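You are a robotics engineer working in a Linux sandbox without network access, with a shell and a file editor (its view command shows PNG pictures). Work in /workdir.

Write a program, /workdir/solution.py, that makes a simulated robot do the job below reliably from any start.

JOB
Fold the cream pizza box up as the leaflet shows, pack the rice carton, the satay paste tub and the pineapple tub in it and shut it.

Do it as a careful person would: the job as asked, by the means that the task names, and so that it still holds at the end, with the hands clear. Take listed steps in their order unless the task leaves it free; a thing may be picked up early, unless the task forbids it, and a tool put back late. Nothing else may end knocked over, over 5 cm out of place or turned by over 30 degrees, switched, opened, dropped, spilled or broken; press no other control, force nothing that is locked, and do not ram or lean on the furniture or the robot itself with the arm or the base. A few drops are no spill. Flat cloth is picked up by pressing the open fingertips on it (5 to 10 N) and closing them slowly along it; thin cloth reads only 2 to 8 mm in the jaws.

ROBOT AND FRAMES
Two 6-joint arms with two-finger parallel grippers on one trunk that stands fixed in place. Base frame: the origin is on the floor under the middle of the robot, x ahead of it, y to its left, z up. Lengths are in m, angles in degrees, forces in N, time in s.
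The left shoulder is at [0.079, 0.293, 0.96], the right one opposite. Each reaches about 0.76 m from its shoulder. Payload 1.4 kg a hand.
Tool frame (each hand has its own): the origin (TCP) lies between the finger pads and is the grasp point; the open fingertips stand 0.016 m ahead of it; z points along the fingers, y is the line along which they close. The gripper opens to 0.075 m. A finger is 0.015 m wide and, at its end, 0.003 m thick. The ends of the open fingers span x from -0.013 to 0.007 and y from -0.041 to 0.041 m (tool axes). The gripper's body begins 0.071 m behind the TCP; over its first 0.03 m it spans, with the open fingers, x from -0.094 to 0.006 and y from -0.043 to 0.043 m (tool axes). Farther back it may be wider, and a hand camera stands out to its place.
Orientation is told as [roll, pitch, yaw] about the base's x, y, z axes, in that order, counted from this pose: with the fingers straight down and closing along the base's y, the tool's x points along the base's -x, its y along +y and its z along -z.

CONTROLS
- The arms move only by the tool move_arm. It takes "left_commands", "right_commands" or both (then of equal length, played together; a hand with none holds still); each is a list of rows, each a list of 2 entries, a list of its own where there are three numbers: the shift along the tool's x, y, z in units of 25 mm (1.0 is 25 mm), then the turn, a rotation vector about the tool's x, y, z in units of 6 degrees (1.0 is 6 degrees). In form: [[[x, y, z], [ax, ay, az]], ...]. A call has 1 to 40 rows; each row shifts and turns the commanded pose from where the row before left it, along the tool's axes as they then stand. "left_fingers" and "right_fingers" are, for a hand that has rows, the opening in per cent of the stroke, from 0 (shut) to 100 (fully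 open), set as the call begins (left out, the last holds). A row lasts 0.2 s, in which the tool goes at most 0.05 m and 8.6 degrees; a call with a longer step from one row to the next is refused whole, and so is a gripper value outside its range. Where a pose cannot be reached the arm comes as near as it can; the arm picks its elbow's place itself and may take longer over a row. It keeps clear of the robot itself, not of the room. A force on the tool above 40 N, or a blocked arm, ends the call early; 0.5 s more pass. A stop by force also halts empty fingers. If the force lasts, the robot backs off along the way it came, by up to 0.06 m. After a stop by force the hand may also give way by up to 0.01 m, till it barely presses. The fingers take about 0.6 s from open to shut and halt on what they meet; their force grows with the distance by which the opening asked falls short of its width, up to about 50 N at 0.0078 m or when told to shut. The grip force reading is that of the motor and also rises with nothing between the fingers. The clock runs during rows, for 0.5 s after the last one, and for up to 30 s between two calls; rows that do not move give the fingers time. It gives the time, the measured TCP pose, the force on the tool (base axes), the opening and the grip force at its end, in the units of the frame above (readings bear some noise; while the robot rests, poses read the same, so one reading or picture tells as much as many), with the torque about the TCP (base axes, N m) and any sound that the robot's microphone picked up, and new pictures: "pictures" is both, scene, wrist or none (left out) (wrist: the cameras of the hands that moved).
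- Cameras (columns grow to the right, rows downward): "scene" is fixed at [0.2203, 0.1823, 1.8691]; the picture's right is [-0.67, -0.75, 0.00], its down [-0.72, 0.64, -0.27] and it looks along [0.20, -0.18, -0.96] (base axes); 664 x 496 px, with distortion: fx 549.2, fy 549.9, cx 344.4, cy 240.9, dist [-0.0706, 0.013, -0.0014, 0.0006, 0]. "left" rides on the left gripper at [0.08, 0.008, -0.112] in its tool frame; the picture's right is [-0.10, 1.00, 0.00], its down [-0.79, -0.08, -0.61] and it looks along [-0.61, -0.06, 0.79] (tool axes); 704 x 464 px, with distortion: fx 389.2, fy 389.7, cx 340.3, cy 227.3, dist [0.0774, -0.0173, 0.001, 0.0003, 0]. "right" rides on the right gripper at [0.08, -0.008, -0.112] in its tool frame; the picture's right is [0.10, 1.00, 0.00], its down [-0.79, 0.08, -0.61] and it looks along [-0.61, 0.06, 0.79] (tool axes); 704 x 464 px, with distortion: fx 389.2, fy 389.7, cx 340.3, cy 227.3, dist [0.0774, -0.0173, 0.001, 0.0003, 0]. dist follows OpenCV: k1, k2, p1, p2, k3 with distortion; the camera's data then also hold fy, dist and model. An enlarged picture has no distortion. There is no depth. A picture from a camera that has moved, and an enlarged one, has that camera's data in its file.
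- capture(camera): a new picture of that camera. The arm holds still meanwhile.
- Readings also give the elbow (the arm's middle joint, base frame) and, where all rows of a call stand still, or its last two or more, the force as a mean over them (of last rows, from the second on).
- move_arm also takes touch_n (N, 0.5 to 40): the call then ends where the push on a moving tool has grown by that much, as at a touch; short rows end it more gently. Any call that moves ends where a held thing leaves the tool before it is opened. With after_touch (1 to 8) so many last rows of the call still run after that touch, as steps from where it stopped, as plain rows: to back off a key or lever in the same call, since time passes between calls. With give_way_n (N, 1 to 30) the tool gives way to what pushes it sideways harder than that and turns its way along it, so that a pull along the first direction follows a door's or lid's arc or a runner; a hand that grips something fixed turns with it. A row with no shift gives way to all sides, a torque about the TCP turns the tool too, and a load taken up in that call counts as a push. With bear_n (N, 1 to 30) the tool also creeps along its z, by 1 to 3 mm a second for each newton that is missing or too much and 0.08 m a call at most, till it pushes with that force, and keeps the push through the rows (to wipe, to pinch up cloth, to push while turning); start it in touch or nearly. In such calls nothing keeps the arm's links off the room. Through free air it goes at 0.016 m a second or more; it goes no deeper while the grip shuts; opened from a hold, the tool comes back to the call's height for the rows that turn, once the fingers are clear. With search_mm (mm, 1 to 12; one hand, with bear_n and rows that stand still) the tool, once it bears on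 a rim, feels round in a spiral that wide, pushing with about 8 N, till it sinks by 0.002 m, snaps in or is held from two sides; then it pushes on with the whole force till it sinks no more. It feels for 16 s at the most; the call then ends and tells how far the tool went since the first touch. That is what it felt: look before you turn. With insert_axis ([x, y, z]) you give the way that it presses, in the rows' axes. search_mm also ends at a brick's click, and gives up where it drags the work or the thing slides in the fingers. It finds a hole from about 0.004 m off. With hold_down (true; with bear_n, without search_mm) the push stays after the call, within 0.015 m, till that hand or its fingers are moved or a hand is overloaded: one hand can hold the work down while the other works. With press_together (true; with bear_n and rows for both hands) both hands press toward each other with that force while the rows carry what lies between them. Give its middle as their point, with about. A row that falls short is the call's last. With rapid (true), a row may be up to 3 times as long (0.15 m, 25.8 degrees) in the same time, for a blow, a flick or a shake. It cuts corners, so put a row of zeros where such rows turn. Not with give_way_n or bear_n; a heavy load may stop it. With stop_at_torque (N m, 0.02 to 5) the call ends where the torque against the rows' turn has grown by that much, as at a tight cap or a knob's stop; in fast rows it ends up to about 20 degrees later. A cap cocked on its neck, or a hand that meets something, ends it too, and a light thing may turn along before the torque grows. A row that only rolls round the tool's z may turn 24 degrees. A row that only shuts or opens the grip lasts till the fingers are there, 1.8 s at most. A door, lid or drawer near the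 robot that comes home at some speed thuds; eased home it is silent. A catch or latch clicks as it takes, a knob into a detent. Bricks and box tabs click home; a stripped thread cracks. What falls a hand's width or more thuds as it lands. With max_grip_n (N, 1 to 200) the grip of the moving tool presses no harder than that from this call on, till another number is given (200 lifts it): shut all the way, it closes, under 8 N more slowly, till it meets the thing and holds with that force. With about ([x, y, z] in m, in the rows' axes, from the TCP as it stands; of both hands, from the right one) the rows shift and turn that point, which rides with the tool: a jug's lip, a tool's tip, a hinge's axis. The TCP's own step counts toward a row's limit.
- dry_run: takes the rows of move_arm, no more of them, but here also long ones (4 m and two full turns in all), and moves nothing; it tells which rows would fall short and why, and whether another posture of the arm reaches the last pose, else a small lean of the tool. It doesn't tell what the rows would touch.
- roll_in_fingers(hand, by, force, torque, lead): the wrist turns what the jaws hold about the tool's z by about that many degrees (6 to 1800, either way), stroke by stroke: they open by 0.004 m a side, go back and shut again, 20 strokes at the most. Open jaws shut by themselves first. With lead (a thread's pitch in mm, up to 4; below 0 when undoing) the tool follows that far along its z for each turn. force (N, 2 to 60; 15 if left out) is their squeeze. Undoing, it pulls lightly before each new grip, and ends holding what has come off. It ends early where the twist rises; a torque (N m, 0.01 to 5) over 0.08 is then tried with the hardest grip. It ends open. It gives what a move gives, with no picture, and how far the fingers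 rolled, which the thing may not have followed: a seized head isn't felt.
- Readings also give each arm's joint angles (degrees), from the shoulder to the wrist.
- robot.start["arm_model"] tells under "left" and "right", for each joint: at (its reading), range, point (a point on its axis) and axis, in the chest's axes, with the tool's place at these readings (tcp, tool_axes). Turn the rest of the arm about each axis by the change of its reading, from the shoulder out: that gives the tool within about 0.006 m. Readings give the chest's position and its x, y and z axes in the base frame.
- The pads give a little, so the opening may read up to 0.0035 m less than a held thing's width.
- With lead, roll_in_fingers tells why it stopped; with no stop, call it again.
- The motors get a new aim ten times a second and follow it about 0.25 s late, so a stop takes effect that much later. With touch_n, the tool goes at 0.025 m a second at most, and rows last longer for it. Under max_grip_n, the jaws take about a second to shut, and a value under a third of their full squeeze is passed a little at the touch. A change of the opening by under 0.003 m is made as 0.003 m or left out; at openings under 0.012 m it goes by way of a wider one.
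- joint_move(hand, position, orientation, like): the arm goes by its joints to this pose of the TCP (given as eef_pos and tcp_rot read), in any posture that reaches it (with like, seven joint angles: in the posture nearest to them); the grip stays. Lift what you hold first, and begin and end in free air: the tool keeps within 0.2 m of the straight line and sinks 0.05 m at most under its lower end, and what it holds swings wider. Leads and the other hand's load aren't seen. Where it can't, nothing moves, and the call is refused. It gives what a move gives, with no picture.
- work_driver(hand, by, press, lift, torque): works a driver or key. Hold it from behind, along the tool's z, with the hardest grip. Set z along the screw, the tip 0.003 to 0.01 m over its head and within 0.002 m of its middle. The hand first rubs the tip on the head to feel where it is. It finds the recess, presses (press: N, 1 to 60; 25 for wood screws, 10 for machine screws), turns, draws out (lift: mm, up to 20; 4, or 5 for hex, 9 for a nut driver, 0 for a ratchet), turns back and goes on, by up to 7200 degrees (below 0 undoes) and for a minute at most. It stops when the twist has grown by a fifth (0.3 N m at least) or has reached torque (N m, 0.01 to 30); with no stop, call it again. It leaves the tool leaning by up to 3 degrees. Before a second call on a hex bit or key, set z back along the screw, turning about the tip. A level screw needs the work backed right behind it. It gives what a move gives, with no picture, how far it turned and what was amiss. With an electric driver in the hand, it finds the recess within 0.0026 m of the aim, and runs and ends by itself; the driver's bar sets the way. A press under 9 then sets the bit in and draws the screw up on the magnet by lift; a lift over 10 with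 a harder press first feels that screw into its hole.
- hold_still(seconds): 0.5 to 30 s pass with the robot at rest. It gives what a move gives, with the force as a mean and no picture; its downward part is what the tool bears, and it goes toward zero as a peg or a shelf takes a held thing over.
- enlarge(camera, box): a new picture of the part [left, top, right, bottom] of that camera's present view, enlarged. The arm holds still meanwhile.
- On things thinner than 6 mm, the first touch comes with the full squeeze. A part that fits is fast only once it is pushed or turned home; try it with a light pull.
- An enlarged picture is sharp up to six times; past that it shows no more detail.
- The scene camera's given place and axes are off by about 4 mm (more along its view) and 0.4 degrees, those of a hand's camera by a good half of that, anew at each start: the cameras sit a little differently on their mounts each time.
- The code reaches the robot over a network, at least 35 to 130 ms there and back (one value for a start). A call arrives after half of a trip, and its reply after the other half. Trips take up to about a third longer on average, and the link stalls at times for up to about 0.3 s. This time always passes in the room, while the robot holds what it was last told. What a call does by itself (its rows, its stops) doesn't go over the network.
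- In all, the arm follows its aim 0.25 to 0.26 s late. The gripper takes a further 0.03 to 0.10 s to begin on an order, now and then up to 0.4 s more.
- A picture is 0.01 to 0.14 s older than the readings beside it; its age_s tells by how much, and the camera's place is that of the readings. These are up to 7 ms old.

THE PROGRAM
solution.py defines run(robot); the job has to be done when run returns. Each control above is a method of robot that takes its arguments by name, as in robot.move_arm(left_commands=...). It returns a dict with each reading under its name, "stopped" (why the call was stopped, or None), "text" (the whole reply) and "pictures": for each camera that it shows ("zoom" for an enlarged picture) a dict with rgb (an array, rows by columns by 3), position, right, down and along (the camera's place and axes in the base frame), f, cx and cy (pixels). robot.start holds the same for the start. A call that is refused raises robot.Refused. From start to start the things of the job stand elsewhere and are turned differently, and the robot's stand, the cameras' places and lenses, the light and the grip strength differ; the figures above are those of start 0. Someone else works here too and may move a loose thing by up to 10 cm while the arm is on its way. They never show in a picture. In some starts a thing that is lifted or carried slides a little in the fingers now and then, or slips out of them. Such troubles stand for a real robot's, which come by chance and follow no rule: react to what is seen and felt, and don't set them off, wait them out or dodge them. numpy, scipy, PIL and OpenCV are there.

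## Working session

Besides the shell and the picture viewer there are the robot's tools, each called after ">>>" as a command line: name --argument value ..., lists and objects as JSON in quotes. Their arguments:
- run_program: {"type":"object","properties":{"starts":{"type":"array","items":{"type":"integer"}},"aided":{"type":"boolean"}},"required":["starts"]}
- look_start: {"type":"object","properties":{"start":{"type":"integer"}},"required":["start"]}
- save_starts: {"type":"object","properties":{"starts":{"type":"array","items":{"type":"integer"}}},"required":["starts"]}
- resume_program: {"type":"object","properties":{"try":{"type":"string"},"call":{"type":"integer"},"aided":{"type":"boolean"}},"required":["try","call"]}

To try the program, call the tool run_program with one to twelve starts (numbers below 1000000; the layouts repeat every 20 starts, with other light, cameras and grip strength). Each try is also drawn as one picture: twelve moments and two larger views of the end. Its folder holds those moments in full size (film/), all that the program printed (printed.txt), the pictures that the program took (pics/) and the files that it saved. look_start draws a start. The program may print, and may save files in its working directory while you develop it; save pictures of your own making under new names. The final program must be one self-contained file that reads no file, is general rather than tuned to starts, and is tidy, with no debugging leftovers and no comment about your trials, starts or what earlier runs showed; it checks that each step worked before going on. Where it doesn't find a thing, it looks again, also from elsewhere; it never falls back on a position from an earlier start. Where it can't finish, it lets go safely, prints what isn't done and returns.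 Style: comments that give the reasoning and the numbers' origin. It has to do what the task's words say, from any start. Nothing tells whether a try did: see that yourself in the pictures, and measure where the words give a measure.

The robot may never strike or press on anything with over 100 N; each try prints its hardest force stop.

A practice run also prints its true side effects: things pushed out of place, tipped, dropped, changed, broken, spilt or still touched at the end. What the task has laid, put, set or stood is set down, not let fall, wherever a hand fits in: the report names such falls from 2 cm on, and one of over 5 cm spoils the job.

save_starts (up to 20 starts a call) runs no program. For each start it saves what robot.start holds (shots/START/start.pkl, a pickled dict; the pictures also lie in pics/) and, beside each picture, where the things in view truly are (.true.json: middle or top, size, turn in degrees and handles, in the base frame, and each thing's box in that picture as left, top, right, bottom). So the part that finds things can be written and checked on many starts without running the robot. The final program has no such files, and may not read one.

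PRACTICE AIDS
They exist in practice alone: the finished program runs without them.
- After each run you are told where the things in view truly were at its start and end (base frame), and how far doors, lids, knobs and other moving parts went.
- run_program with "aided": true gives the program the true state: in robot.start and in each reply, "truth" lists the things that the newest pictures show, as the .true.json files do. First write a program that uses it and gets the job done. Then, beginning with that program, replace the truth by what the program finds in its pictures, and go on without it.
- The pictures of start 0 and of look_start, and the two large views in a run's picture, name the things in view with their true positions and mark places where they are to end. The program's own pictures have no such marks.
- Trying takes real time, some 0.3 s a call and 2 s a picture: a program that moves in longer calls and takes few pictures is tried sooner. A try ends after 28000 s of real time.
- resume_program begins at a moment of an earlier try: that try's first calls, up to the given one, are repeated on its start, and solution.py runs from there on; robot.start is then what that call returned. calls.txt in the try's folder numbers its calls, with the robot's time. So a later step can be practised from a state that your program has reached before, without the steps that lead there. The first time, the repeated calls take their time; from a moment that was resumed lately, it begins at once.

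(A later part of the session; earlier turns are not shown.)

```bash
cd /workdir; cat src/n_run.py; sed -n 292,330p src/m_pack.py
```

```text
# --------------------------------------------------------------------------------------------------------- the job

def back_off(bench):
    """Takes the push off both hands, sets down or opens what they hold, and lifts them clear."""
    for arm in sorted(bench.arms, key=lambda arm: arm.busy):
        if arm is bench.right:
            with suppress(Setback, GiveUp):
                set_level(bench)
        arm.trim, arm.busy = np.zeros(6), False
        now, gap = arm.now(), float(arm.read('finger_gap'))
        try:
            if arm is bench.carrier and gap > 0.02:
                arm.move(now.off(UP * (TABLE + 0.01 - now.point[2])), step=0.005, touch_n=6)
        except Setback:     # the touch that was wanted
            now = arm.now()
        for part in (lambda: arm.move(now, step=0.01), lambda: gap > 0.001 and arm.grip(gap + 0.015, max_grip_n=200),
                     lambda: arm.move(now.back(0.03), now.back(0.03).off(0.03 * UP), step=0.012)):
            try:
                part()
            except Setback:
                pass
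    if bench.grip:
        bench.box = bench.box.put(Frame(*bench.box.frame.place[:3]))
    bench.grip = bench.carrier = None


def insist(bench, what, step, good=None, fair=None, tries=4):
    """Repeats a step, in other postures if there are any, till it has run through and what is seen or heard tells
    that it is done well; in the end it is enough if it is done fairly."""
    upset = done = False
    for attempt in range(tries + 1):
        for arm in bench.arms:
            arm.shunned, arm.used = arm.shunned + arm.used if attempt else [], []
        try:
            if upset:
                back_off(bench)
                if bench.sightings:     # before they are calibrated, the hands' cameras cannot measure the box
                    bench.look_afresh()
            upset = False
            if good() if good else done:
                return
            if attempt < tries:
                step()
                done = True
        except Setback as setback:
            print(f'{what}: {setback}')
            upset = True
    if upset or not (fair and fair()):
        raise GiveUp(what)


def bend_to(bench, crease, least, fair, step, *args):
    insist(bench, f'folding the {crease}', lambda: step(bench, *args), lambda: bench.box[crease] > least,
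           lambda: bench.box[crease] > fair)


def get_bearings(bench):
    def step():
        bench.find_blank()
        bench.find_room(bench.calibrate(6, True))

    insist(bench, 'finding the blank and what lies round it', step)


def lay_out(bench):
    def step():
        bring(bench, next(places(bench, bench.box, FLAT_YAWS, spare=0.018))[0])
        bench.calibrate(4, False)

    insist(bench, 'laying the blank out', step)


def fold_tray(bench):
    for s in (1, -1):
        bend_to(bench, 'side' + MARK[s], 11, 8, tip_blank, s)
    for s in (1, -1):
        bend_to(bench, 'side' + MARK[s], 79, 70, raise_side, s)
    for ear in ('front ear+', 'front ear-', 'back ear+', 'back ear-'):
        bend_to(bench, ear, 76, 66, fold_ear, ear)
    bend_to(bench, 'front', 15, 11, rock_tray, 'front')
    insist(bench, 'rolling the front wall over', lambda: curl_front(bench), lambda: hook(bench.box) > 43,
           lambda: hook(bench.box) > 28, 3)
    insist(bench, 'locking the front wall', lambda: lock_front(bench), lambda: bench.rig.clicks >= 2,
           lambda: bench.rig.clicks >= 1)       # each of the two tabs clicks home
    bench.box = bench.box.bent(TRAY)


def fold_lid(bench):
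    bend_to(bench, 'back', 8, 5, rock_tray, 'back')
    insist(bench, 'raising the lid', lambda: raise_lid(bench), lambda: lid_rise(bench.box) > 28)
    for s in (1, -1):
        bend_to(bench, 'wing' + MARK[s], WING_GOOD, 76, fold_wing, s)
    bend_to(bench, 'flap', 58, 50, fold_flap)
    insist(bench, 'setting the tray down', lambda: park(bench))


def fill(bench):
    """A thing that has first to be dragged within reach waits till the others have made room. When all are in, they
    are looked over once more."""
    items = sorted(bench.room.items, key=lambda item: not in_reach(bench, item, item.frame))
    for last_round in (False, True):
        for item in items:
            insist(bench, f'packing the {item.name}', lambda: pack(bench, item), lambda: is_packed(bench, item, 73),
                   lambda: is_packed(bench, item, 79), 1 if last_round and item.packed else 4)
        if not last_round:
            insist(bench, 'looking the things over', lambda: look_over(bench))


def look_over(bench):
    view = bench.glance(bench.right, bench.box.frame.at(block((-70, 0, 70), (-70, 0, 70), (35,))))
    bench.confirm(bench.right)
    for item in bench.room.items:
        bench.spot(item, view, bench.box.frame, 0.2)
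        is_packed(bench, item, 79)


def is_packed(bench, item, within):
    """Whether all of the thing stands within so many mm of the box's middle; the walls are at 80."""
    item.packed = bool(item.frame) and \
        abs(bench.box.frame.local(item.outline(item.frame, item.foot, (0,)))[:, :2]).max() < within
    return item.packed


def close(bench):
    insist(bench, 'shutting the lid', lambda: shut(bench), lambda: bench.box['back'] + bench.box['lid'] > 174)
    for arm in bench.arms:
        bench.rest(arm)


STAGES = [get_bearings, lay_out, fold_tray, fold_lid, fill, close]


def run(robot):
    bench = Bench(robot)
    try:
        for stage in STAGES:
            stage(bench)
    except (GiveUp, Setback, robot.Refused) as failure:
        print(f'Not done: {failure}, and all that comes after it.')
        back_off(bench)
    bench.look({'back': (10, 89, 92), 'lid': (0, 90, 97)})
```

```bash
cd /workdir; ls runs | tail -9; for s in 41 43 44 49 56 59 54; do echo "== $s"; grep -nE '!!|END|shutting' runs/104_start$s/log.txt | cut -c1-220 | head -8; done; grep -n "def mended" -A22 src/*.py; grep -n "def lead" -A28 src/c_arm.py;  grep -n "def settle" -A18 src/c_arm.py
```

```text
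103_start34
104_start41
104_start43
104_start44
104_start46
104_start49
104_start54
104_start56
104_start59
== 41
58:[545 834] !! folding the front: the box has been moved
143:[1062 1606] !! shutting the lid: the box has been moved
150:[1094 1652] !! shutting the lid: the box has been moved
157:[1127 1702] !! shutting the lid: the box has been moved
164:[1158 1742] !! shutting the lid: the box has been moved
172:    insist(bench, 'shutting the lid', lambda: shut(bench), lambda: bench.box['back'] + bench.box['lid'] > 174)
176:<run_path>.GiveUp: shutting the lid
178:[1172 1765] END real 2733 cpu 197 mem 371 true [ 0.434  0.104 -2.692  0.   ] F89 T85 I94 B29 fl68 s-90 fe-90 be-90 w-88 s+89 fe+90 be+90 w+88
== 43
102:[784 1146] !! shutting the lid: the box has been moved
109:[815 1186] !! shutting the lid: the box has been moved
116:[846 1225] !! shutting the lid: the box has been moved
127:[944 1373] END real 2259 cpu 156 mem 344 true [ 0.41   0.086 10.463  0.   ] F89 T84 I95 B88 L93 fl86 s-91 fe-90 be-90 w-88 s+90 fe+90 be+91 w+88
== 44
110:[888 1285] !! shutting the lid: the box has been moved
117:[920 1326] !! shutting the lid: the box has been moved
124:[952 1365] !! shutting the lid: the box has been moved
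131:[984 1419] !! shutting the lid: the box has been moved
139:    insist(bench, 'shutting the lid', lambda: shut(bench), lambda: bench.box['back'] + bench.box['lid'] > 174)
143:<run_path>.GiveUp: shutting the lid
145:[998 1438] END real 2359 cpu 156 mem 372 true [ 0.419  0.065 15.836  0.   ] F89 T86 I93 B29 fl68 s-90 fe-90 be-90 w-88 s+89 fe+90 be+92 w+88
== 49
111:[879 1275] !! shutting the lid: the box has been moved
121:[976 1410] END real 2311 cpu 151 mem 389 true [ 0.389  0.071 11.078  0.   ] F89 T85 I94 B88 L94 fl86 s-90 fe-90 be-90 w-88 s+90 fe+90 be+91 w+88
== 56
31:[245 456] !! folding the side+: an arm fell short of its way
114:[871 1394] !! shutting the lid: the box has been moved
121:[903 1436] !! shutting the lid: the box has been moved
128:[935 1482] !! shutting the lid: the box has been moved
135:[967 1527] !! shutting the lid: the box has been moved
143:    insist(bench, 'shutting the lid', lambda: shut(bench), lambda: bench.box['back'] + bench.box['lid'] > 174)
147:<run_path>.GiveUp: shutting the lid
149:[981 1546] END real 2446 cpu 166 mem 401 true [ 0.44   0.105 18.416  0.   ] F89 T85 I94 B29 fl71 s-91 fe-90 be-90 w-89 s+89 fe+90 be+92 w+88
== 59
112:[879 1309] END real 2167 cpu 146 mem 374 true [0.385 0.054 7.015 0.   ] F89 T88 I92 B88 L94 fl85 s-90 fe-90 be-90 w-89 s+90 fe+90 be+90 w+88
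== 54
105:[809 1189] !! shutting the lid: the box has been moved
112:[842 1242] !! shutting the lid: the box has been moved
119:[874 1292] !! shutting the lid: the box has been moved
126:[906 1342] !! shutting the lid: the box has been moved
134:    insist(bench, 'shutting the lid', lambda: shut(bench), lambda: bench.box['back'] + bench.box['lid'] > 174)
138:<run_path>.GiveUp: shutting the lid
140:[920 1360] END real 2202 cpu 157 mem 358 true [ 0.431  0.065 10.352  0.   ] F89 T87 I92 B29 fl67 s-91 fe-90 be-90 w-88 s+89 fe+90 be+91 w+88
src/d_cam.py:232:def mended(views, box):
src/d_cam.py-233-    """The box with any panel that the pictures do not bear out put where they have it."""
src/d_cam.py-234-    for ranges in RANGES:
src/d_cam.py-235-        names = family(next(iter(ranges)))
src/d_cam.py-236-        if agreement(views, box, names) < 0.4:
src/d_cam.py-237-            other = fit_box(views, scan(views, box, ranges), [])
src/d_cam.py-238-            if support(views, other, CREASES, other)[0] > support(views, box, CREASES, box)[0] + 15:
src/d_cam.py-239-                box = other
src/d_cam.py-240-    return box
149:    def lead(self, aims, within=0.003, tries=3, most=14.0, stuck=1.0):
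150-        """Through aims against a resistance that is only roughly known, till the tip stays more than stuck behind."""
151-        resting = self.trim
152-        for aim in aims:
153-            aim = aim.off(aim.force * YIELD, aim.force)
154-            for _ in range(tries):
155-                while norm(self.order(aim)[0] - self.read('eef_pos')) > slack(most) - 0.01 and norm(self.trim) > 0.5:
156-                    self.trim = 0.9 * self.trim
157-                self.push(aim, step=0.02)
158-                if self.catch_up(most) < within:
159-                    break
160-            if (aim.point - self.now().point) @ aim.force > stuck * norm(aim.force):
161-                break
162-        self.trim = resting
163-
164-    def get_in_step(self):
165-        """Rows are relative, so the commanded pose has to be known exactly; joint_move sets it outright."""
166-        self.command = p, R = self.read_pose()
167-        q = np.insert(ik(self.told, p, R)[0], 2, 0)
168-        rot = Rotation.from_matrix(R @ DOWN).as_euler('xyz', degrees=True)
169-        with suppress(self.rig.robot.Refused):      # too near the robot's body: it is tried again on the next way
170-            self.rig.reply = self.rig.robot.joint_move(hand=self.name, position=p.tolist(), orientation=rot.tolist(),
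171-                                                       like=q.tolist())
172-            self.in_step = True
173-
174-
175-class Rig:
176-    """The robot: both arms, the last reply and what the microphone has heard."""
177-
128:    def settle(self, rounds=2, within=0.0008):
129-        """In free air: takes out what friction has left between the aim and the arm."""
130-        for _ in range(rounds):
131-            now = self.now()
132-            if norm(now.point - self.aim.point) < within and norm(turned(now.R, self.aim.R)) < 0.7:
133-                break
134-            self.trim = np.clip(self.trim + 0.8 * (ik(self.foot, self.aim.p, self.aim.R)[0] - self.joints()), -2, 2)
135-            self.move(self.aim)
136-
137-    def catch_up(self, most):
138-        """Advances the next command by what the tip lacks to its aim, but only to a push of most (N). Returns what
139-        it lacks."""
140-        aim = self.aim
141-        q = ik(self.foot, aim.p, aim.R)[0]
142-        posture = Posture(self.foot, q)
143-        pull, J = posture.pull(aim.force, aim.tip), posture.torques(np.eye(3), aim.tip)
144-        beyond = pull + self.trim + 0.7 * (q - self.joints())
145-        push = norm(np.linalg.solve(J / STIFFNESS @ J.T, J @ np.radians(beyond)))
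146-        self.trim = beyond / max(1, push / max(most, norm(aim.force) + 3)) - pull
```

```bash
cd /workdir; cat dev/mv.py | head -50; cat dev/lg
```

```text
exec(open('/workdir/dev/R.py').read())
import sys
np.set_printoptions(precision=1,suppress=True,linewidth=200)
r=Run(sys.argv[1]); a,b=int(sys.argv[2]),int(sys.argv[3])
B=unplain([v for v in r.recs if v['kind']=='view' and v['call']<=a and v['truth']][-1]['truth']); F=B.frame
for m in r.recs:
    if m['kind']=='move' and a<=m['call']<=b:
        for n in m['poses']:
            d=m['arms'][n]; R=m['poses'][n][-1][1]
            print(m['call'],m['tag'].split('/',2)[-1][-30:],n[0],len(m['poses'][n]),'aim',F.local(d['aim']),'now',F.local(d['now']),'F',d['force']@F.R,'ft',d['ft']@F.R,'gap',round(float(d['gap'])*1000),'z',(R[:,2]@F.R*10).round(1),'x',(R[:,0]@F.R*10).round(1))
#!/usr/bin/env python3
# lg RUN [from call] : compact log (only changed angles)
import sys,glob,re
for d in sorted(glob.glob(f'/workdir/runs/{sys.argv[1]}'+('' if '_start' in sys.argv[1] else '*'))):
    print('=====',d.split('/')[-1]); last={}; line=prev=''; c0=int(sys.argv[2]) if len(sys.argv)>2 else 0; c=0
    for l in open(d+'/log.txt'):
        l=l.rstrip(); m=re.match(r'\[(\d+) (\d+)\]\s*(.*)',l)
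        if m: c=int(m.group(1))
        if not m:
            if c>=c0 and '^^' not in l and 'File' in l or 'Error' in l or 'GiveUp' in l or 'Setback' in l or 'NoWay' in l: print('   ',l.strip()[:150])
            continue
        if m.group(3).startswith('. '): continue
        b=re.sub(r'\s+',' ',m.group(3)).replace('[ ','[').replace(' ]',']')
        t=re.match(r'true \[([^\]]*)\](.*?)(\| .*)?$',b)
        if t:
            p=[float(x) for x in t.group(1).split()]; now={k:int(v) for k,v in re.findall(r'(s[-+]|fe[-+]|be[-+]|w[-+]|fl|[FTIBL])(-?\d+)',t.group(2))}
            b=f'-> {p[0]*1000:.0f},{p[1]*1000:.0f},{p[2]:.0f}'+(f',{p[3]:.0f}' if p[3] else '')+' '+' '.join(f'{k}{now.get(k,0)}' for k in {**last,**now} if abs(now.get(k,0)-last.get(k,0))>=3)+' '+re.sub(r' cpu.*','',t.group(3) or '')
            last={k:(now.get(k,0) if abs(now.get(k,0)-last.get(k,0))>=3 else last.get(k,0)) for k in {**last,**now}}
            b=re.sub(r'\| err (\S+) (\S+) (\S+) (\S+)(.*)',lambda m:(lambda e,a:('|'+' '.join(([f'{x:.0f}' for x in e] if max(abs(e[0]),abs(e[1]),3*abs(e[2]),2*abs(e[3]))>4 else [])+a)).rstrip('|'))([float(x) for x in m.groups()[:4]],[w for w in m.group(5).split() if int(re.search(r'\d+$',w).group())>=(7 if w[0] not in 'TI' else 16)]),b).strip()
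            if c>=c0 and (b!=prev or len(b.split())>2): print(' ',b,end='')
            prev=' '.join(b.split()[:2])
        elif c>=c0 and not b.startswith(('STAGE','spot','room edge','let_go')) and 'held thing left' not in b or c>=c0 and ' False ' in b: print(f'\n[{c} {m.group(2)}]',re.sub(r' mem \d+$','',b).replace('hand out of reach, approached as far as the arm can','short').replace('; the commanded pose is now the measured one','')[:200],end='')
    print()
```

```bash
cd /workdir; sed -n 104,122p runs/104_start49/log.txt | cut -c1-200; python3 dev/mv.py 104_start49 860 925 | grep -i "spread" | cut -c1-170; echo; sed -n 104,113p runs/104_start59/log.txt | cut -c1-200;  python3 dev/mv.py 104_start59 790 850 | grep -i "spread" | cut -c1-170
```

```text
[861 1250]   spot satay paste tub True [0.359 0.029 0.    0.   ] true [  0.358   0.031 142.078   0.   ] [0.743, 0.776] 0
[861 1250]   spot pineapple tub True [0.426 0.042 0.    0.   ] true [   0.425    0.043 -157.922    0.   ] [0.743, 0.776] 0
[861 1250] STAGE close
[861 1250] shut mem 269
[866 1262]   true [0.387 0.07  9.578 0.   ] F89 T85 I94 B28 fl66 s-91 fe-90 be-90 w-88 s+89 fe+90 be+91 w+88 | err 1.9 -1.4 0.2 0.5 T+9 I-12 fe++3 cpu 0.5
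[879 1275]   true [0.393 0.071 9.82  0.   ] F89 T85 I94 B29 fl66 s-91 fe-90 be-90 w-88 s+89 fe+90 be+91 w+88 | err -3.0 2.1 1.6 4.0 T+11 I-7 fe++4 cpu 0.6
[879 1275]   confirm: truly off by 6
[879 1275] !! shutting the lid: the box has been moved
[879 1275] back_off mem 269
[894 1295]   true [ 0.393  0.071 10.078  0.   ] F89 T85 I94 B29 fl66 s-91 fe-90 be-90 w-88 s+89 fe+90 be+91 w+88 | err 1.4 0.6 -0.3 0.3 T+15 I-4 fe--3 fe+-4 cpu 0.8
[894 1295] shut mem 269
[898 1301]   true [0.393 0.071 9.82  0.   ] F89 T85 I94 B29 fl66 s-91 fe-90 be-90 w-88 s+89 fe+90 be+91 w+88 | err 4.2 -0.9 -0.1 0.1 T+12 I-6 fe--4 fe+-4 cpu 0.5
[911 1316]   true [0.4   0.072 9.681 0.   ] F89 T85 I94 B28 fl66 s-91 fe-90 be-90 w-88 s+89 fe+90 be+91 w+88 | err 0.9 -0.1 0.3 0.8 T+14 I-5 cpu 0.5
[911 1316]   confirm: truly off by 6
[925 1333]   true [ 0.388  0.072 11.078  0.   ] F89 T85 I94 B28 fl66 s-90 fe-90 be-90 w-88 s+89 fe+90 be+91 w+88 | err 1.3 -1.0 0.1 0.3 T+16 I-5 fe--4 fe+-3 cpu 0.8
[929 1337]   true [ 0.388  0.072 11.078  0.   ] F89 T85 I94 B28 fl66 s-90 fe-90 be-90 w-88 s+89 fe+90 be+91 w+88 | err 1.6 0.6 0.1 -0.1 T+16 I-5 fe--4 fe+-4 cpu 0.6
[974 1397]   true [ 0.389  0.071 11.078  0.   ] F89 T85 I94 B88 L94 fl86 s-90 fe-90 be-90 w-88 s+90 fe+90 be+91 w+88 | err 0.0 1.6 0.0 0.9 T+15 I-5 B+4 L-7 fl+5 fe--6 w--6 s++3 fe+-4 be+-4 cpu 6.9
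[976 1410] END real 2311 cpu 151 mem 389 true [ 0.389  0.071 11.078  0.   ] F89 T85 I94 B88 L94 fl86 s-90 fe-90 be-90 w-88 s+90 fe+90 be+91 w+88
863 spread_sides/approach/go/play l 15 aim [63.3  4.1 87.6] now [63.4  9.2 87.1] F [0. 0. 0.] ft [-2.9  1.2  0.2] gap 0 z [-0.8 -2.4 -9.7] x [ 1.1  9.6 -2.4]
864 spread_sides/approach/go/play l 2 aim [63.3  4.1 67.6] now [66.1  6.  71.4] F [0. 0. 0.] ft [-0.7 -0.5  0.6] gap 0 z [-0.8 -2.4 -9.7] x [ 1.1  9.6 -2.4]
867 spread_sides/settle/play l 1 aim [63.3  4.1 67.6] now [62.4  4.4 65.8] F [0. 0. 0.] ft [-0.2  0.2  0.9] gap 0 z [-0.9 -2.4 -9.7] x [ 1.1  9.6 -2.5]
868 spread_sides/settle/play l 1 aim [63.3  4.1 67.6] now [63.6  5.1 66.3] F [0. 0. 0.] ft [ 0.8 -0.3 -0.1] gap 0 z [-0.9 -2.4 -9.7] x [ 1.1  9.6 -2.5]
869 spread_sides/play l 4 aim [63.3  4.1 37.6] now [64.5  3.5 40.2] F [0. 0. 0.] ft [ 0.   0.  -0.1] gap 0 z [-0.9 -2.4 -9.7] x [ 1.1  9.6 -2.5]
870 spread_sides/play l 9 aim [77.8  4.1 37.6] now [86.5 -0.  41.7] F [2.5 0.  0. ] ft [-2.4  1.5  1.1] gap 0 z [-0.2 -2.6 -9.7] x [ 1.2  9.6 -2.6]
871 spread_sides/lead/push/play l 1 aim [79.3  4.1 37.6] now [86.8 -0.1 41.9] F [2.5 0.  0. ] ft [-1.3 -0.8  0.3] gap 0 z [-0.2 -2.6 -9.7] x [ 1.2  9.6 -2.6]
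872 spread_sides/lead/push/play l 1 aim [79.3  4.1 37.6] now [86.3  0.1 41.6] F [2.5 0.  0. ] ft [-4.   0.8  0.3] gap 0 z [-0.4 -2.5 -9.7] x [ 1.2  9.6 -2.5]
873 spread_sides/lead/push/play l 1 aim [79.3  4.1 37.6] now [85.8  1.5 40.6] F [2.5 0.  0. ] ft [-1.2  0.3 -0.9] gap 0 z [-0.6 -2.4 -9.7] x [ 1.1  9.6 -2.5]
874 spread_sides/play l 5 aim [63.3  4.1 67.6] now [61.3  3.7 62.2] F [0. 0. 0.] ft [ 0.2 -0.5  0.4] gap 0 z [-0.9 -2.4 -9.7] x [ 1.1  9.6 -2.5]
875 spread_sides/approach/go/play l 2 aim [61.3  3.7 92.2] now [63.   4.  87.8] F [0. 0. 0.] ft [-1.   0.4  0.1] gap 0 z [-0.9 -2.4 -9.7] x [ 1.1  9.6 -2.5]
876 spread_sides/approach/go/play l 3 aim [-62.7   4.   77.6] now [-59.6  -1.4  78.1] F [0. 0. 0.] ft [-1.2  1.1  0.2] gap 0 z [ -0.8   0.4 -10. ] x [1.3 9.9 0.3]
877 spread_sides/approach/go/play l 1 aim [-62.7   4.   67.6] now [-60.4  -0.5  72.6] F [0. 0. 0.] ft [0.7 0.1 1. ] gap 0 z [ -0.8   0.4 -10. ] x [1.3 9.9 0.3]
895 spread_sides/approach/go/play l 19 aim [70.5  5.4 77.4] now [69.3  7.  80.9] F [0. 0. 0.] ft [-4.3  2.9 -0.4] gap 0 z [ -0.8   0.3 -10. ] x [1.2 9.9 0.2]
896 spread_sides/approach/go/play l 1 aim [70.5  5.4 67.4] now [72.4  6.4 72.5] F [0. 0. 0.] ft [ 0.6 -1.   0.7] gap 0 z [ -0.8   0.3 -10. ] x [1.2 9.9 0.2]
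899 spread_sides/settle/play l 1 aim [70.5  5.4 67.4] now [70.6  5.4 67.7] F [0. 0. 0.] ft [-1.7  1.5  0.6] gap 0 z [ -0.8   0.3 -10. ] x [1.3 9.9 0.2]
900 spread_sides/play l 4 aim [70.5  5.4 37.4] now [69.6  4.7 37.4] F [0. 0. 0.] ft [-0.4  0.6  0.6] gap 0 z [ -0.8   0.3 -10. ] x [1.3 9.9 0.2]
901 spread_sides/play l 8 aim [85.   5.4 37.4] now [92.5  2.8 38.5] F [2.5 0.  0. ] ft [-2.4  0.8  0.1] gap 0 z [ -0.2   0.2 -10. ] x [1.3 9.9 0.1]
902 spread_sides/lead/push/play l 1 aim [86.5  5.4 37.4] now [94.8  2.7 39.1] F [2.5 0.  0. ] ft [-2.1 -0.  -0.1] gap 0 z [ -0.2   0.2 -10. ] x [1.3 9.9 0.1]
903 spread_sides/lead/push/play l 1 aim [86.5  5.4 37.4] now [93.9  2.2 38.8] F [2.5 0.  0. ] ft [ 3.2 -2.7 -0.8] gap 0 z [ -0.5   0.2 -10. ] x [1.3 9.9 0.1]
904 spread_sides/lead/push/play l 1 aim [86.5  5.4 37.4] now [91.2  7.7 33.3] F [2.5 0.  0. ] ft [-3.3  2.7  0.1] gap 0 z [ -0.7   0.2 -10. ] x [1.3 9.9 0.2]
905 spread_sides/play l 5 aim [70.5  5.4 67.4] now [69.3  7.4 58.5] F [0. 0. 0.] ft [ 0.7  0.2 -0.5] gap 0 z [ -0.8   0.3 -10. ] x [1.3 9.9 0.2]
907 spread_sides/approach/go/play l 1 aim [69.6  7.1 78.3] now [69.5  8.  75.7] F [0. 0. 0.] ft [-0.7  0.2 -0.7] gap 0 z [ -0.8   0.4 -10. ] x [1.3 9.9 0.3]
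908 spread_sides/approach/go/play l 3 aim [-55.5   5.   87.4] now [-58.6   4.4  83. ] F [0. 0. 0.] ft [ 1.9 -2.   0.3] gap 0 z [-0.8 -2.2 -9.7] x [ 1.1  9.7 -2.3]
909 spread_sides/approach/go/play l 2 aim [-55.5   5.   67.4] now [-57.9   5.1  68.2] F [0. 0. 0.] ft [0.4 1.1 0.5] gap 0 z [-0.8 -2.2 -9.7] x [ 1.1  9.7 -2.3]
912 spread_sides/settle/play l 1 aim [-55.5   5.   67.4] now [-55.6   5.7  67.5] F [0. 0. 0.] ft [-1.8  1.3  0.2] gap 0 z [-0.8 -2.3 -9.7] x [ 1.1  9.7 -2.4]
913 spread_sides/settle/play l 1 aim [-55.5   5.   67.4] now [-55.8   5.7  67.6] F [0. 0. 0.] ft [0.2 0.8 0.2] gap 0 z [-0.8 -2.3 -9.7] x [ 1.1  9.7 -2.4]
914 spread_sides/play l 4 aim [-55.5   5.   37.4] now [-53.4   4.7  39.2] F [0. 0. 0.] ft [-2.   0.2  0.3] gap 0 z [-0.8 -2.3 -9.7] x [ 1.1  9.7 -2.4]
915 spread_sides/play l 8 aim [-70.    4.9  37.4] now [-75.3   6.7  35.9] F [-2.5 -0.   0. ] ft [-0.2  1.8  1.4] gap 0 z [-1.4 -2.1 -9.7] x [ 0.9  9.7 -2.2]
916 spread_sides/lead/push/play l 1 aim [-71.5   4.9  37.4] now [-75.3   6.6  36.1] F [-2.5 -0.   0. ] ft [2.4 0.1 0.8] gap 0 z [-1.4 -2.1 -9.7] x [ 0.9  9.7 -2.2]
917 spread_sides/lead/push/play l 1 aim [-71.5   4.9  37.4] now [-75.1   6.6  36. ] F [-2.5 -0.   0. ] ft [1.6 0.6 0. ] gap 0 z [-1.2 -2.1 -9.7] x [ 1.   9.7 -2.2]
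918 spread_sides/lead/push/play l 1 aim [-71.5   4.9  37.4] now [-74.9   6.5  36. ] F [-2.5 -0.   0. ] ft [1.3 1.  0.6] gap 0 z [-1.1 -2.1 -9.7] x [ 1.   9.7 -2.2]
919 spread_sides/play l 5 aim [-55.5   5.   67.4] now [-53.9   6.1  63.5] F [0. 0. 0.] ft [-1.3  0.2 -0.4] gap 0 z [-0.8 -2.3 -9.7] x [ 1.1  9.7 -2.4]

[797 1188] STAGE close
[797 1188] shut mem 275
[802 1199]   true [0.389 0.055 9.085 0.   ] F89 T88 I92 B29 fl65 s-89 fe-90 be-90 w-89 s+89 fe+90 be+91 w+88 | err 1.8 1.2 0.2 0.1 T+6 I-5 fe-+5 fe+-5 cpu 0.5
[815 1213]   true [0.395 0.056 9.226 0.   ] F89 T88 I92 B29 fl65 s-89 fe-90 be-90 w-89 s+89 fe+90 be+91 w+88 | err -0.1 0.2 0.1 0.2 T+6 I-5 fe-+7 fe+-5 cpu 0.5
[815 1213]   confirm: truly off by 5
[829 1231]   true [0.385 0.055 9.015 0.   ] F89 T88 I92 B28 fl65 s-89 fe-90 be-90 w-89 s+89 fe+90 be+91 w+88 | err 0.8 0.3 0.5 -0.1 T+7 I-5 fe-+5 fe+-5 cpu 0.9
[833 1236]   true [0.385 0.055 9.015 0.   ] F89 T88 I92 B28 fl65 s-89 fe-90 be-90 w-89 s+89 fe+90 be+91 w+88 | err 0.9 0.8 0.3 -0.1 T+7 I-6 fe-+6 fe+-5 cpu 0.6
[877 1295]   true [0.385 0.054 7.015 0.   ] F89 T88 I92 B88 L94 fl85 s-90 fe-90 be-90 w-89 s+90 fe+90 be+90 w+88 | err -0.4 1.0 0.4 0.6 T+9 I-6 L-6 fl+5 fe-+5 be--5 w--8 fe+-4 cpu 8.4
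[879 1309] END real 2167 cpu 146 mem 374 true [0.385 0.054 7.015 0.   ] F89 T88 I92 B88 L94 fl85 s-90 fe-90 be-90 w-89 s+90 fe+90 be+90 w+88
799 spread_sides/approach/go/play l 13 aim [64.3  5.6 76.7] now [64.8  5.3 77.8] F [0. 0. 0.] ft [-2.7  2.   0. ] gap 0 z [  0.   -0.8 -10. ] x [ 0.3 10.  -0.8]
800 spread_sides/approach/go/play l 1 aim [64.3  5.6 66.7] now [65.2  5.  70.2] F [0. 0. 0.] ft [ 0.1 -1.2  0.3] gap 0 z [  0.   -0.8 -10. ] x [ 0.3 10.  -0.8]
803 spread_sides/settle/play l 1 aim [64.3  5.6 66.7] now [63.6  6.1 66.4] F [0. 0. 0.] ft [ 2.3 -1.3  0.1] gap 0 z [ -0.   -0.8 -10. ] x [ 0.3 10.  -0.8]
804 spread_sides/settle/play l 1 aim [64.3  5.6 66.7] now [62.9  6.5 65.9] F [0. 0. 0.] ft [-2.3  1.3  0.5] gap 0 z [ -0.1  -0.9 -10. ] x [ 0.2 10.  -0.9]
805 spread_sides/play l 4 aim [64.3  5.6 36.7] now [63.8  6.2 37.5] F [0. 0. 0.] ft [ 0.6 -0.5  0. ] gap 0 z [ -0.1  -0.9 -10. ] x [ 0.2 10.  -0.9]
806 spread_sides/play l 9 aim [78.8  5.7 36.7] now [85.4  3.7 38. ] F [2.5 0.  0. ] ft [ 0.1 -2.5  2.5] gap 0 z [ 0.6 -1.  -9.9] x [ 0.3  9.9 -1. ]
807 spread_sides/lead/push/play l 1 aim [80.3  5.7 36.7] now [85.6  4.1 37.9] F [2.5 0.  0. ] ft [-1.2 -0.5  0.9] gap 0 z [ 0.6 -1.  -9.9] x [ 0.3  9.9 -1. ]
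808 spread_sides/lead/push/play l 1 aim [80.3  5.7 36.7] now [85.4  3.9 37.5] F [2.5 0.  0. ] ft [-3.5  1.3 -0.3] gap 0 z [ 0.4 -0.9 -9.9] x [ 0.3 10.  -0.9]
809 spread_sides/lead/push/play l 1 aim [80.3  5.7 36.7] now [85.   4.4 35.7] F [2.5 0.  0. ] ft [-4.6  4.  -1. ] gap 0 z [  0.3  -0.9 -10. ] x [ 0.3 10.  -0.9]
810 spread_sides/play l 5 aim [64.3  5.6 66.7] now [65.5  8.7 59.1] F [0. 0. 0.] ft [-1.3  0.6 -1.4] gap 0 z [ -0.1  -0.9 -10. ] x [ 0.2 10.  -0.9]
811 spread_sides/approach/go/play l 1 aim [65.5  8.7 79.1] now [65.   9.5 73.5] F [0. 0. 0.] ft [ 0.7 -1.  -0.7] gap 0 z [ -0.1  -0.8 -10. ] x [ 0.2 10.  -0.8]
812 spread_sides/approach/go/play l 3 aim [-61.7   4.7  76.7] now [-61.9   6.6  73.7] F [0. 0. 0.] ft [ 2.6 -2.7 -0.3] gap 0 z [ -0.2  -0.8 -10. ] x [ 0.3 10.  -0.8]
813 spread_sides/approach/go/play l 1 aim [-61.7   4.7  66.7] now [-61.3   5.   68.3] F [0. 0. 0.] ft [ 0.3 -0.   0.8] gap 0 z [ -0.2  -0.8 -10. ] x [ 0.3 10.  -0.8]
816 spread_sides/settle/play l 1 aim [-61.7   4.7  66.7] now [-61.7   5.3  66. ] F [0. 0. 0.] ft [ 1.  -1.7 -1.2] gap 0 z [ -0.2  -0.8 -10. ] x [ 0.3 10.  -0.8]
817 spread_sides/settle/play l 1 aim [-61.7   4.7  66.7] now [-62.5   5.1  65.7] F [0. 0. 0.] ft [0.2 0.5 0.4] gap 0 z [ -0.2  -0.8 -10. ] x [ 0.3 10.  -0.8]
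818 spread_sides/play l 4 aim [-61.7   4.7  36.7] now [-61.9   3.6  38.8] F [0. 0. 0.] ft [ 0.5 -1.2  0. ] gap 0 z [ -0.2  -0.8 -10. ] x [ 0.3 10.  -0.8]
819 spread_sides/play l 8 aim [-76.2   4.6  36.7] now [-82.4   7.2  35.5] F [-2.5 -0.   0. ] ft [0.  2.  1.9] gap 0 z [-0.8 -0.7 -9.9] x [ 0.3 10.  -0.7]
820 spread_sides/lead/push/play l 1 aim [-77.7   4.6  36.7] now [-82.9   6.8  35.8] F [-2.5 -0.   0. ] ft [2.4 0.1 0. ] gap 0 z [-0.8 -0.7 -9.9] x [ 0.3 10.  -0.7]
821 spread_sides/lead/push/play l 1 aim [-77.7   4.6  36.7] now [-82.4   6.4  35.8] F [-2.5 -0.   0. ] ft [ 0.1 -0.   0.2] gap 0 z [ -0.6  -0.7 -10. ] x [ 0.3 10.  -0.8]
822 spread_sides/lead/push/play l 1 aim [-77.7   4.6  36.7] now [-81.5   7.   36.4] F [-2.5 -0.   0. ] ft [0.9 0.1 0. ] gap 0 z [ -0.6  -0.8 -10. ] x [ 0.2 10.  -0.8]
823 spread_sides/play l 5 aim [-61.7   4.7  66.7] now [-64.6   4.2  62.9] F [0. 0. 0.] ft [ 1.7 -1.6 -0.9] gap 0 z [ -0.2  -0.8 -10. ] x [ 0.3 10.  -0.8]
```

```bash
cd /workdir; grep -nE "fold_wing|fold_flap|w\+[0-9]" runs/104_start46/log.txt | sed -E 's/F[0-9]+ T[0-9]+ I[0-9]+//; s/ (fe|be|s)[-+][0-9]+//g' | cut -c1-170 | tail -42; grep -n "def fit_box" -A32 src/d_cam.py; grep -n "^RANGES" -A8 src/d_cam.py
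```

```text
99:[913 1403] fold_wing 1 mem 264
102:[936 1449]   true [ 0.367  0.156 54.958 15.   ]  B35 w+58 | err 2.1 -0.2 -0.5 -0.7 F+3 T+6 I-9 fe-+7 fe+-9 w++39 cpu 0.3
103:[936 1449] fold_wing -1 mem 264
106:[947 1481]   true [ 0.369  0.156 14.615  0.   ]  B34 w+58 | err 1.0 -1.9 0.1 -0.0 T+10 I-8 fe-+7 fe+-8 cpu 0.3
107:[956 1491]   true [ 0.369  0.156 14.958  0.   ]  B34 w+58 | err 0.8 -1.3 -0.2 -0.1 T+13 I-9 fe-+11 fe+-6 cpu 1.0
109:[960 1495]   true [ 0.369  0.156 14.958  0.   ]  B34 w+58 | err 2.7 -2.6 -0.4 -0.2 T+12 I-9 fe-+9 fe+-4 cpu 0.8
111:[976 1522]   true [ 0.368  0.169 64.958 20.   ]  B34 w+58 | err 3.1 -1.6 0.4 -0.9 T+12 I-12 fe-+7 fe+-8 cpu 0.3
112:[991 1542]   true [ 0.369  0.168 64.958 19.   ]  B34 w-58 w+58 | err -0.2 -3.4 0.9 0.5 T+11 I-12 B+5 L-5 fl-11 fe-+7 w-+11 fe+-6 cpu 6.3
113:[991 1542] fold_wing -1 mem 264
115:[1002 1565]   true [ 0.379  0.129 74.958  9.   ]  B34 w-58 w+58 | err 0.3 -1.0 0.3 0.2 T+12 I-12 fl-11 fe-+5 w-+4 fe+-7 cpu 0.1
116:[1019 1596]   true [ 0.38   0.129 74.958  9.   ]  B34 fl-4 w-89 w+58 | err 1.0 -0.9 0.4 -0.0 T+11 I-13 fl-7 fe-+6 fe+-7 cpu 0.3
117:[1019 1596] fold_flap mem 264
119:[1029 1620]   true [ 0.371  0.142 17.958  0.   ]  B33 fl-4 w-89 w+58 | err -0.4 -0.7 -0.3 -0.0 T+8 I-14 fe-+7 fe+-7 cpu 0.1
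120:[1057 1655]   true [ 0.371  0.143 16.958  0.   ]  B33 fl67 w-89 w+58 | err 0.4 -1.9 0.5 -0.4 T+9 I-13 B-3 fe-+8 fe+-7 cpu 0.3
123:[1066 1667]   true [ 0.37   0.143 17.958  0.   ]  B29 fl67 w-89 w+58 | err 2.5 -0.4 -0.5 -0.2 T+8 I-11 fe-+4 fe+-4 cpu 0.9
127:[1079 1692]   true [ 0.37   0.143 17.638  0.   ]  B29 fl67 w-89 w+58 | err 1.6 1.5 -0.1 -0.2 T+9 I-12 fe-+5 fe+-9 cpu 0.6
131:[1100 1721]   true [ 0.371  0.143 17.638  0.   ]  B29 fl67 w-89 w+58 | err 1.2 0.3 -0.2 -0.3 T+8 I-12 fl+4 fe-+7 fe+-8 cpu 0.6
135:[1123 1750]   true [ 0.371  0.143 17.638  0.   ]  B29 fl67 w-89 w+58 | err 1.7 -0.5 -0.2 -0.3 T+10 I-9 fe-+6 fe+-8 cpu 0.6
137:[1137 1766]   true [ 0.371  0.143 17.638  0.   ]  B29 fl67 w-89 w+58 | err 0.6 0.7 0.1 -0.3 T+8 I-12 fe-+5 fe+-7 cpu 0.6
143:[1142 1781]   true [ 0.371  0.143 17.638  0.   ]  B29 fl67 w-89 w+58 | err 1.5 0.8 -0.1 -0.3 T+9 I-10 fl+3 fe-+7 fe+-7 cpu 0.6
144:[1154 1793]   true [ 0.38   0.145 18.285  0.   ]  B29 fl67 w-89 w+58 | err 0.9 0.9 0.1 -0.3 T+10 I-9 fe-+6 fe+-8 cpu 0.6
148:[1168 1816]   true [ 0.38   0.145 17.958  0.   ]  B29 fl67 w-89 w+58 | err 1.7 -0.2 0.3 -0.2 T+9 I-8 fe-+6 fe+-8 cpu 1.1
150:[1172 1821]   true [ 0.38   0.145 18.285  0.   ]  B29 fl67 w-89 w+58 | err 0.8 1.8 0.1 -0.3 T+8 I-10 fe-+5 fe+-9 cpu 0.6
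151:[1185 1841]   true [ 0.392  0.149 17.149  0.   ]  B29 fl67 w-89 w+58 | err 0.5 0.4 -0.0 -0.4 T+9 I-6 fe-+8 fe+-7 cpu 0.6
155:[1199 1865]   true [ 0.392  0.149 16.958  0.   ]  B29 fl67 w-89 w+58 | err 1.5 0.9 0.1 -0.2 T+8 I-9 fe-+8 fe+-9 cpu 1.1
157:[1204 1878]   true [ 0.392  0.149 17.149  0.   ]  B29 fl67 w-89 w+58 | err 2.3 1.0 0.1 -0.3 T+9 I-10 fl+3 fe-+7 fe+-8 cpu 0.6
158:[1218 1900]   true [ 0.398  0.152 15.973  0.   ]  B29 fl67 w-89 w+58 | err 0.4 1.0 0.0 -0.3 T+9 I-9 fe-+9 fe+-9 cpu 0.8
162:[1232 1926]   true [ 0.398  0.152 15.958  0.   ]  B29 fl67 w-89 w+58 | err 1.4 -0.1 -0.0 -0.2 T+11 I-7 fe-+10 fe+-8 cpu 0.8
164:[1237 1938]   true [ 0.398  0.152 15.973  0.   ]  B29 fl67 w-89 w+58 | err 1.5 0.8 0.1 -0.3 T+10 I-9 fe-+8 fe+-8 cpu 0.6
165:[1251 1961]   true [ 0.402  0.158 12.671  0.   ]  B29 fl67 w-89 w+58 | err 1.8 0.9 -0.1 -0.3 T+11 I-7 fe-+12 fe+-9 w++4 cpu 0.7
169:[1265 1983]   true [ 0.402  0.158 12.958  0.   ]  B29 fl67 w-89 w+58 | err 1.4 -0.4 -0.3 -0.2 T+9 I-8 fe-+6 fe+-6 cpu 1.0
181:[1265 1983] END real 2962 cpu 233 mem 365 true [ 0.402  0.158 12.958  0.   ]  B29 fl67 w-89 w+58
222:def fit_box(views, box, ranges):
223-    """The box fitted to the pictures: first its place, by the panels that have not been bent, then the others."""
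224-    tilt, open_ones = 2 * bool(box.frame.place[3]), [family(next(iter(each))) for each in ranges]
225-    sure = [name for name in CREASES if not any(name in names for names in open_ones)]
226-    box = refine(views, box, {}, (0.01, 0.01, 3, tilt), (0.5, 0.1), (12, 8, 5, 3), names=sure)[0]
227-    for k, each in enumerate(ranges):
228-        box = scan(views, box, each, sum(open_ones[k + 1:], []))
229-    return refine(views, box, dict.fromkeys(CREASES, 4), (0.003, 0.003, 1, tilt), (1.2, 0.25))[0]
230-
231-
232-def mended(views, box):
233-    """The box with any panel that the pictures do not bear out put where they have it."""
234-    for ranges in RANGES:
235-        names = family(next(iter(ranges)))
236-        if agreement(views, box, names) < 0.4:
237-            other = fit_box(views, scan(views, box, ranges), [])
238-            if support(views, other, CREASES, other)[0] > support(views, box, CREASES, box)[0] + 15:
239-                box = other
240-    return box
216:RANGES = [{name: (-5, 110)} for name in ('side-', 'side+')] + \
217-    [{name: (-45, 125)} for name in CREASES if 'ear' in name] + \
218-    [{'front': (-3, 95), 'inner': (-50, 125)}, {'back': (-3, 93), 'lid': (-5, 97)}] + \
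219-    [{name: (-15, 125)} for name in ('wing-', 'wing+', 'flap')]
220-
221-
222-def fit_box(views, box, ranges):
223-    """The box fitted to the pictures: first its place, by the panels that have not been bent, then the others."""
224-    tilt, open_ones = 2 * bool(box.frame.place[3]), [family(next(iter(each))) for each in ranges]
```

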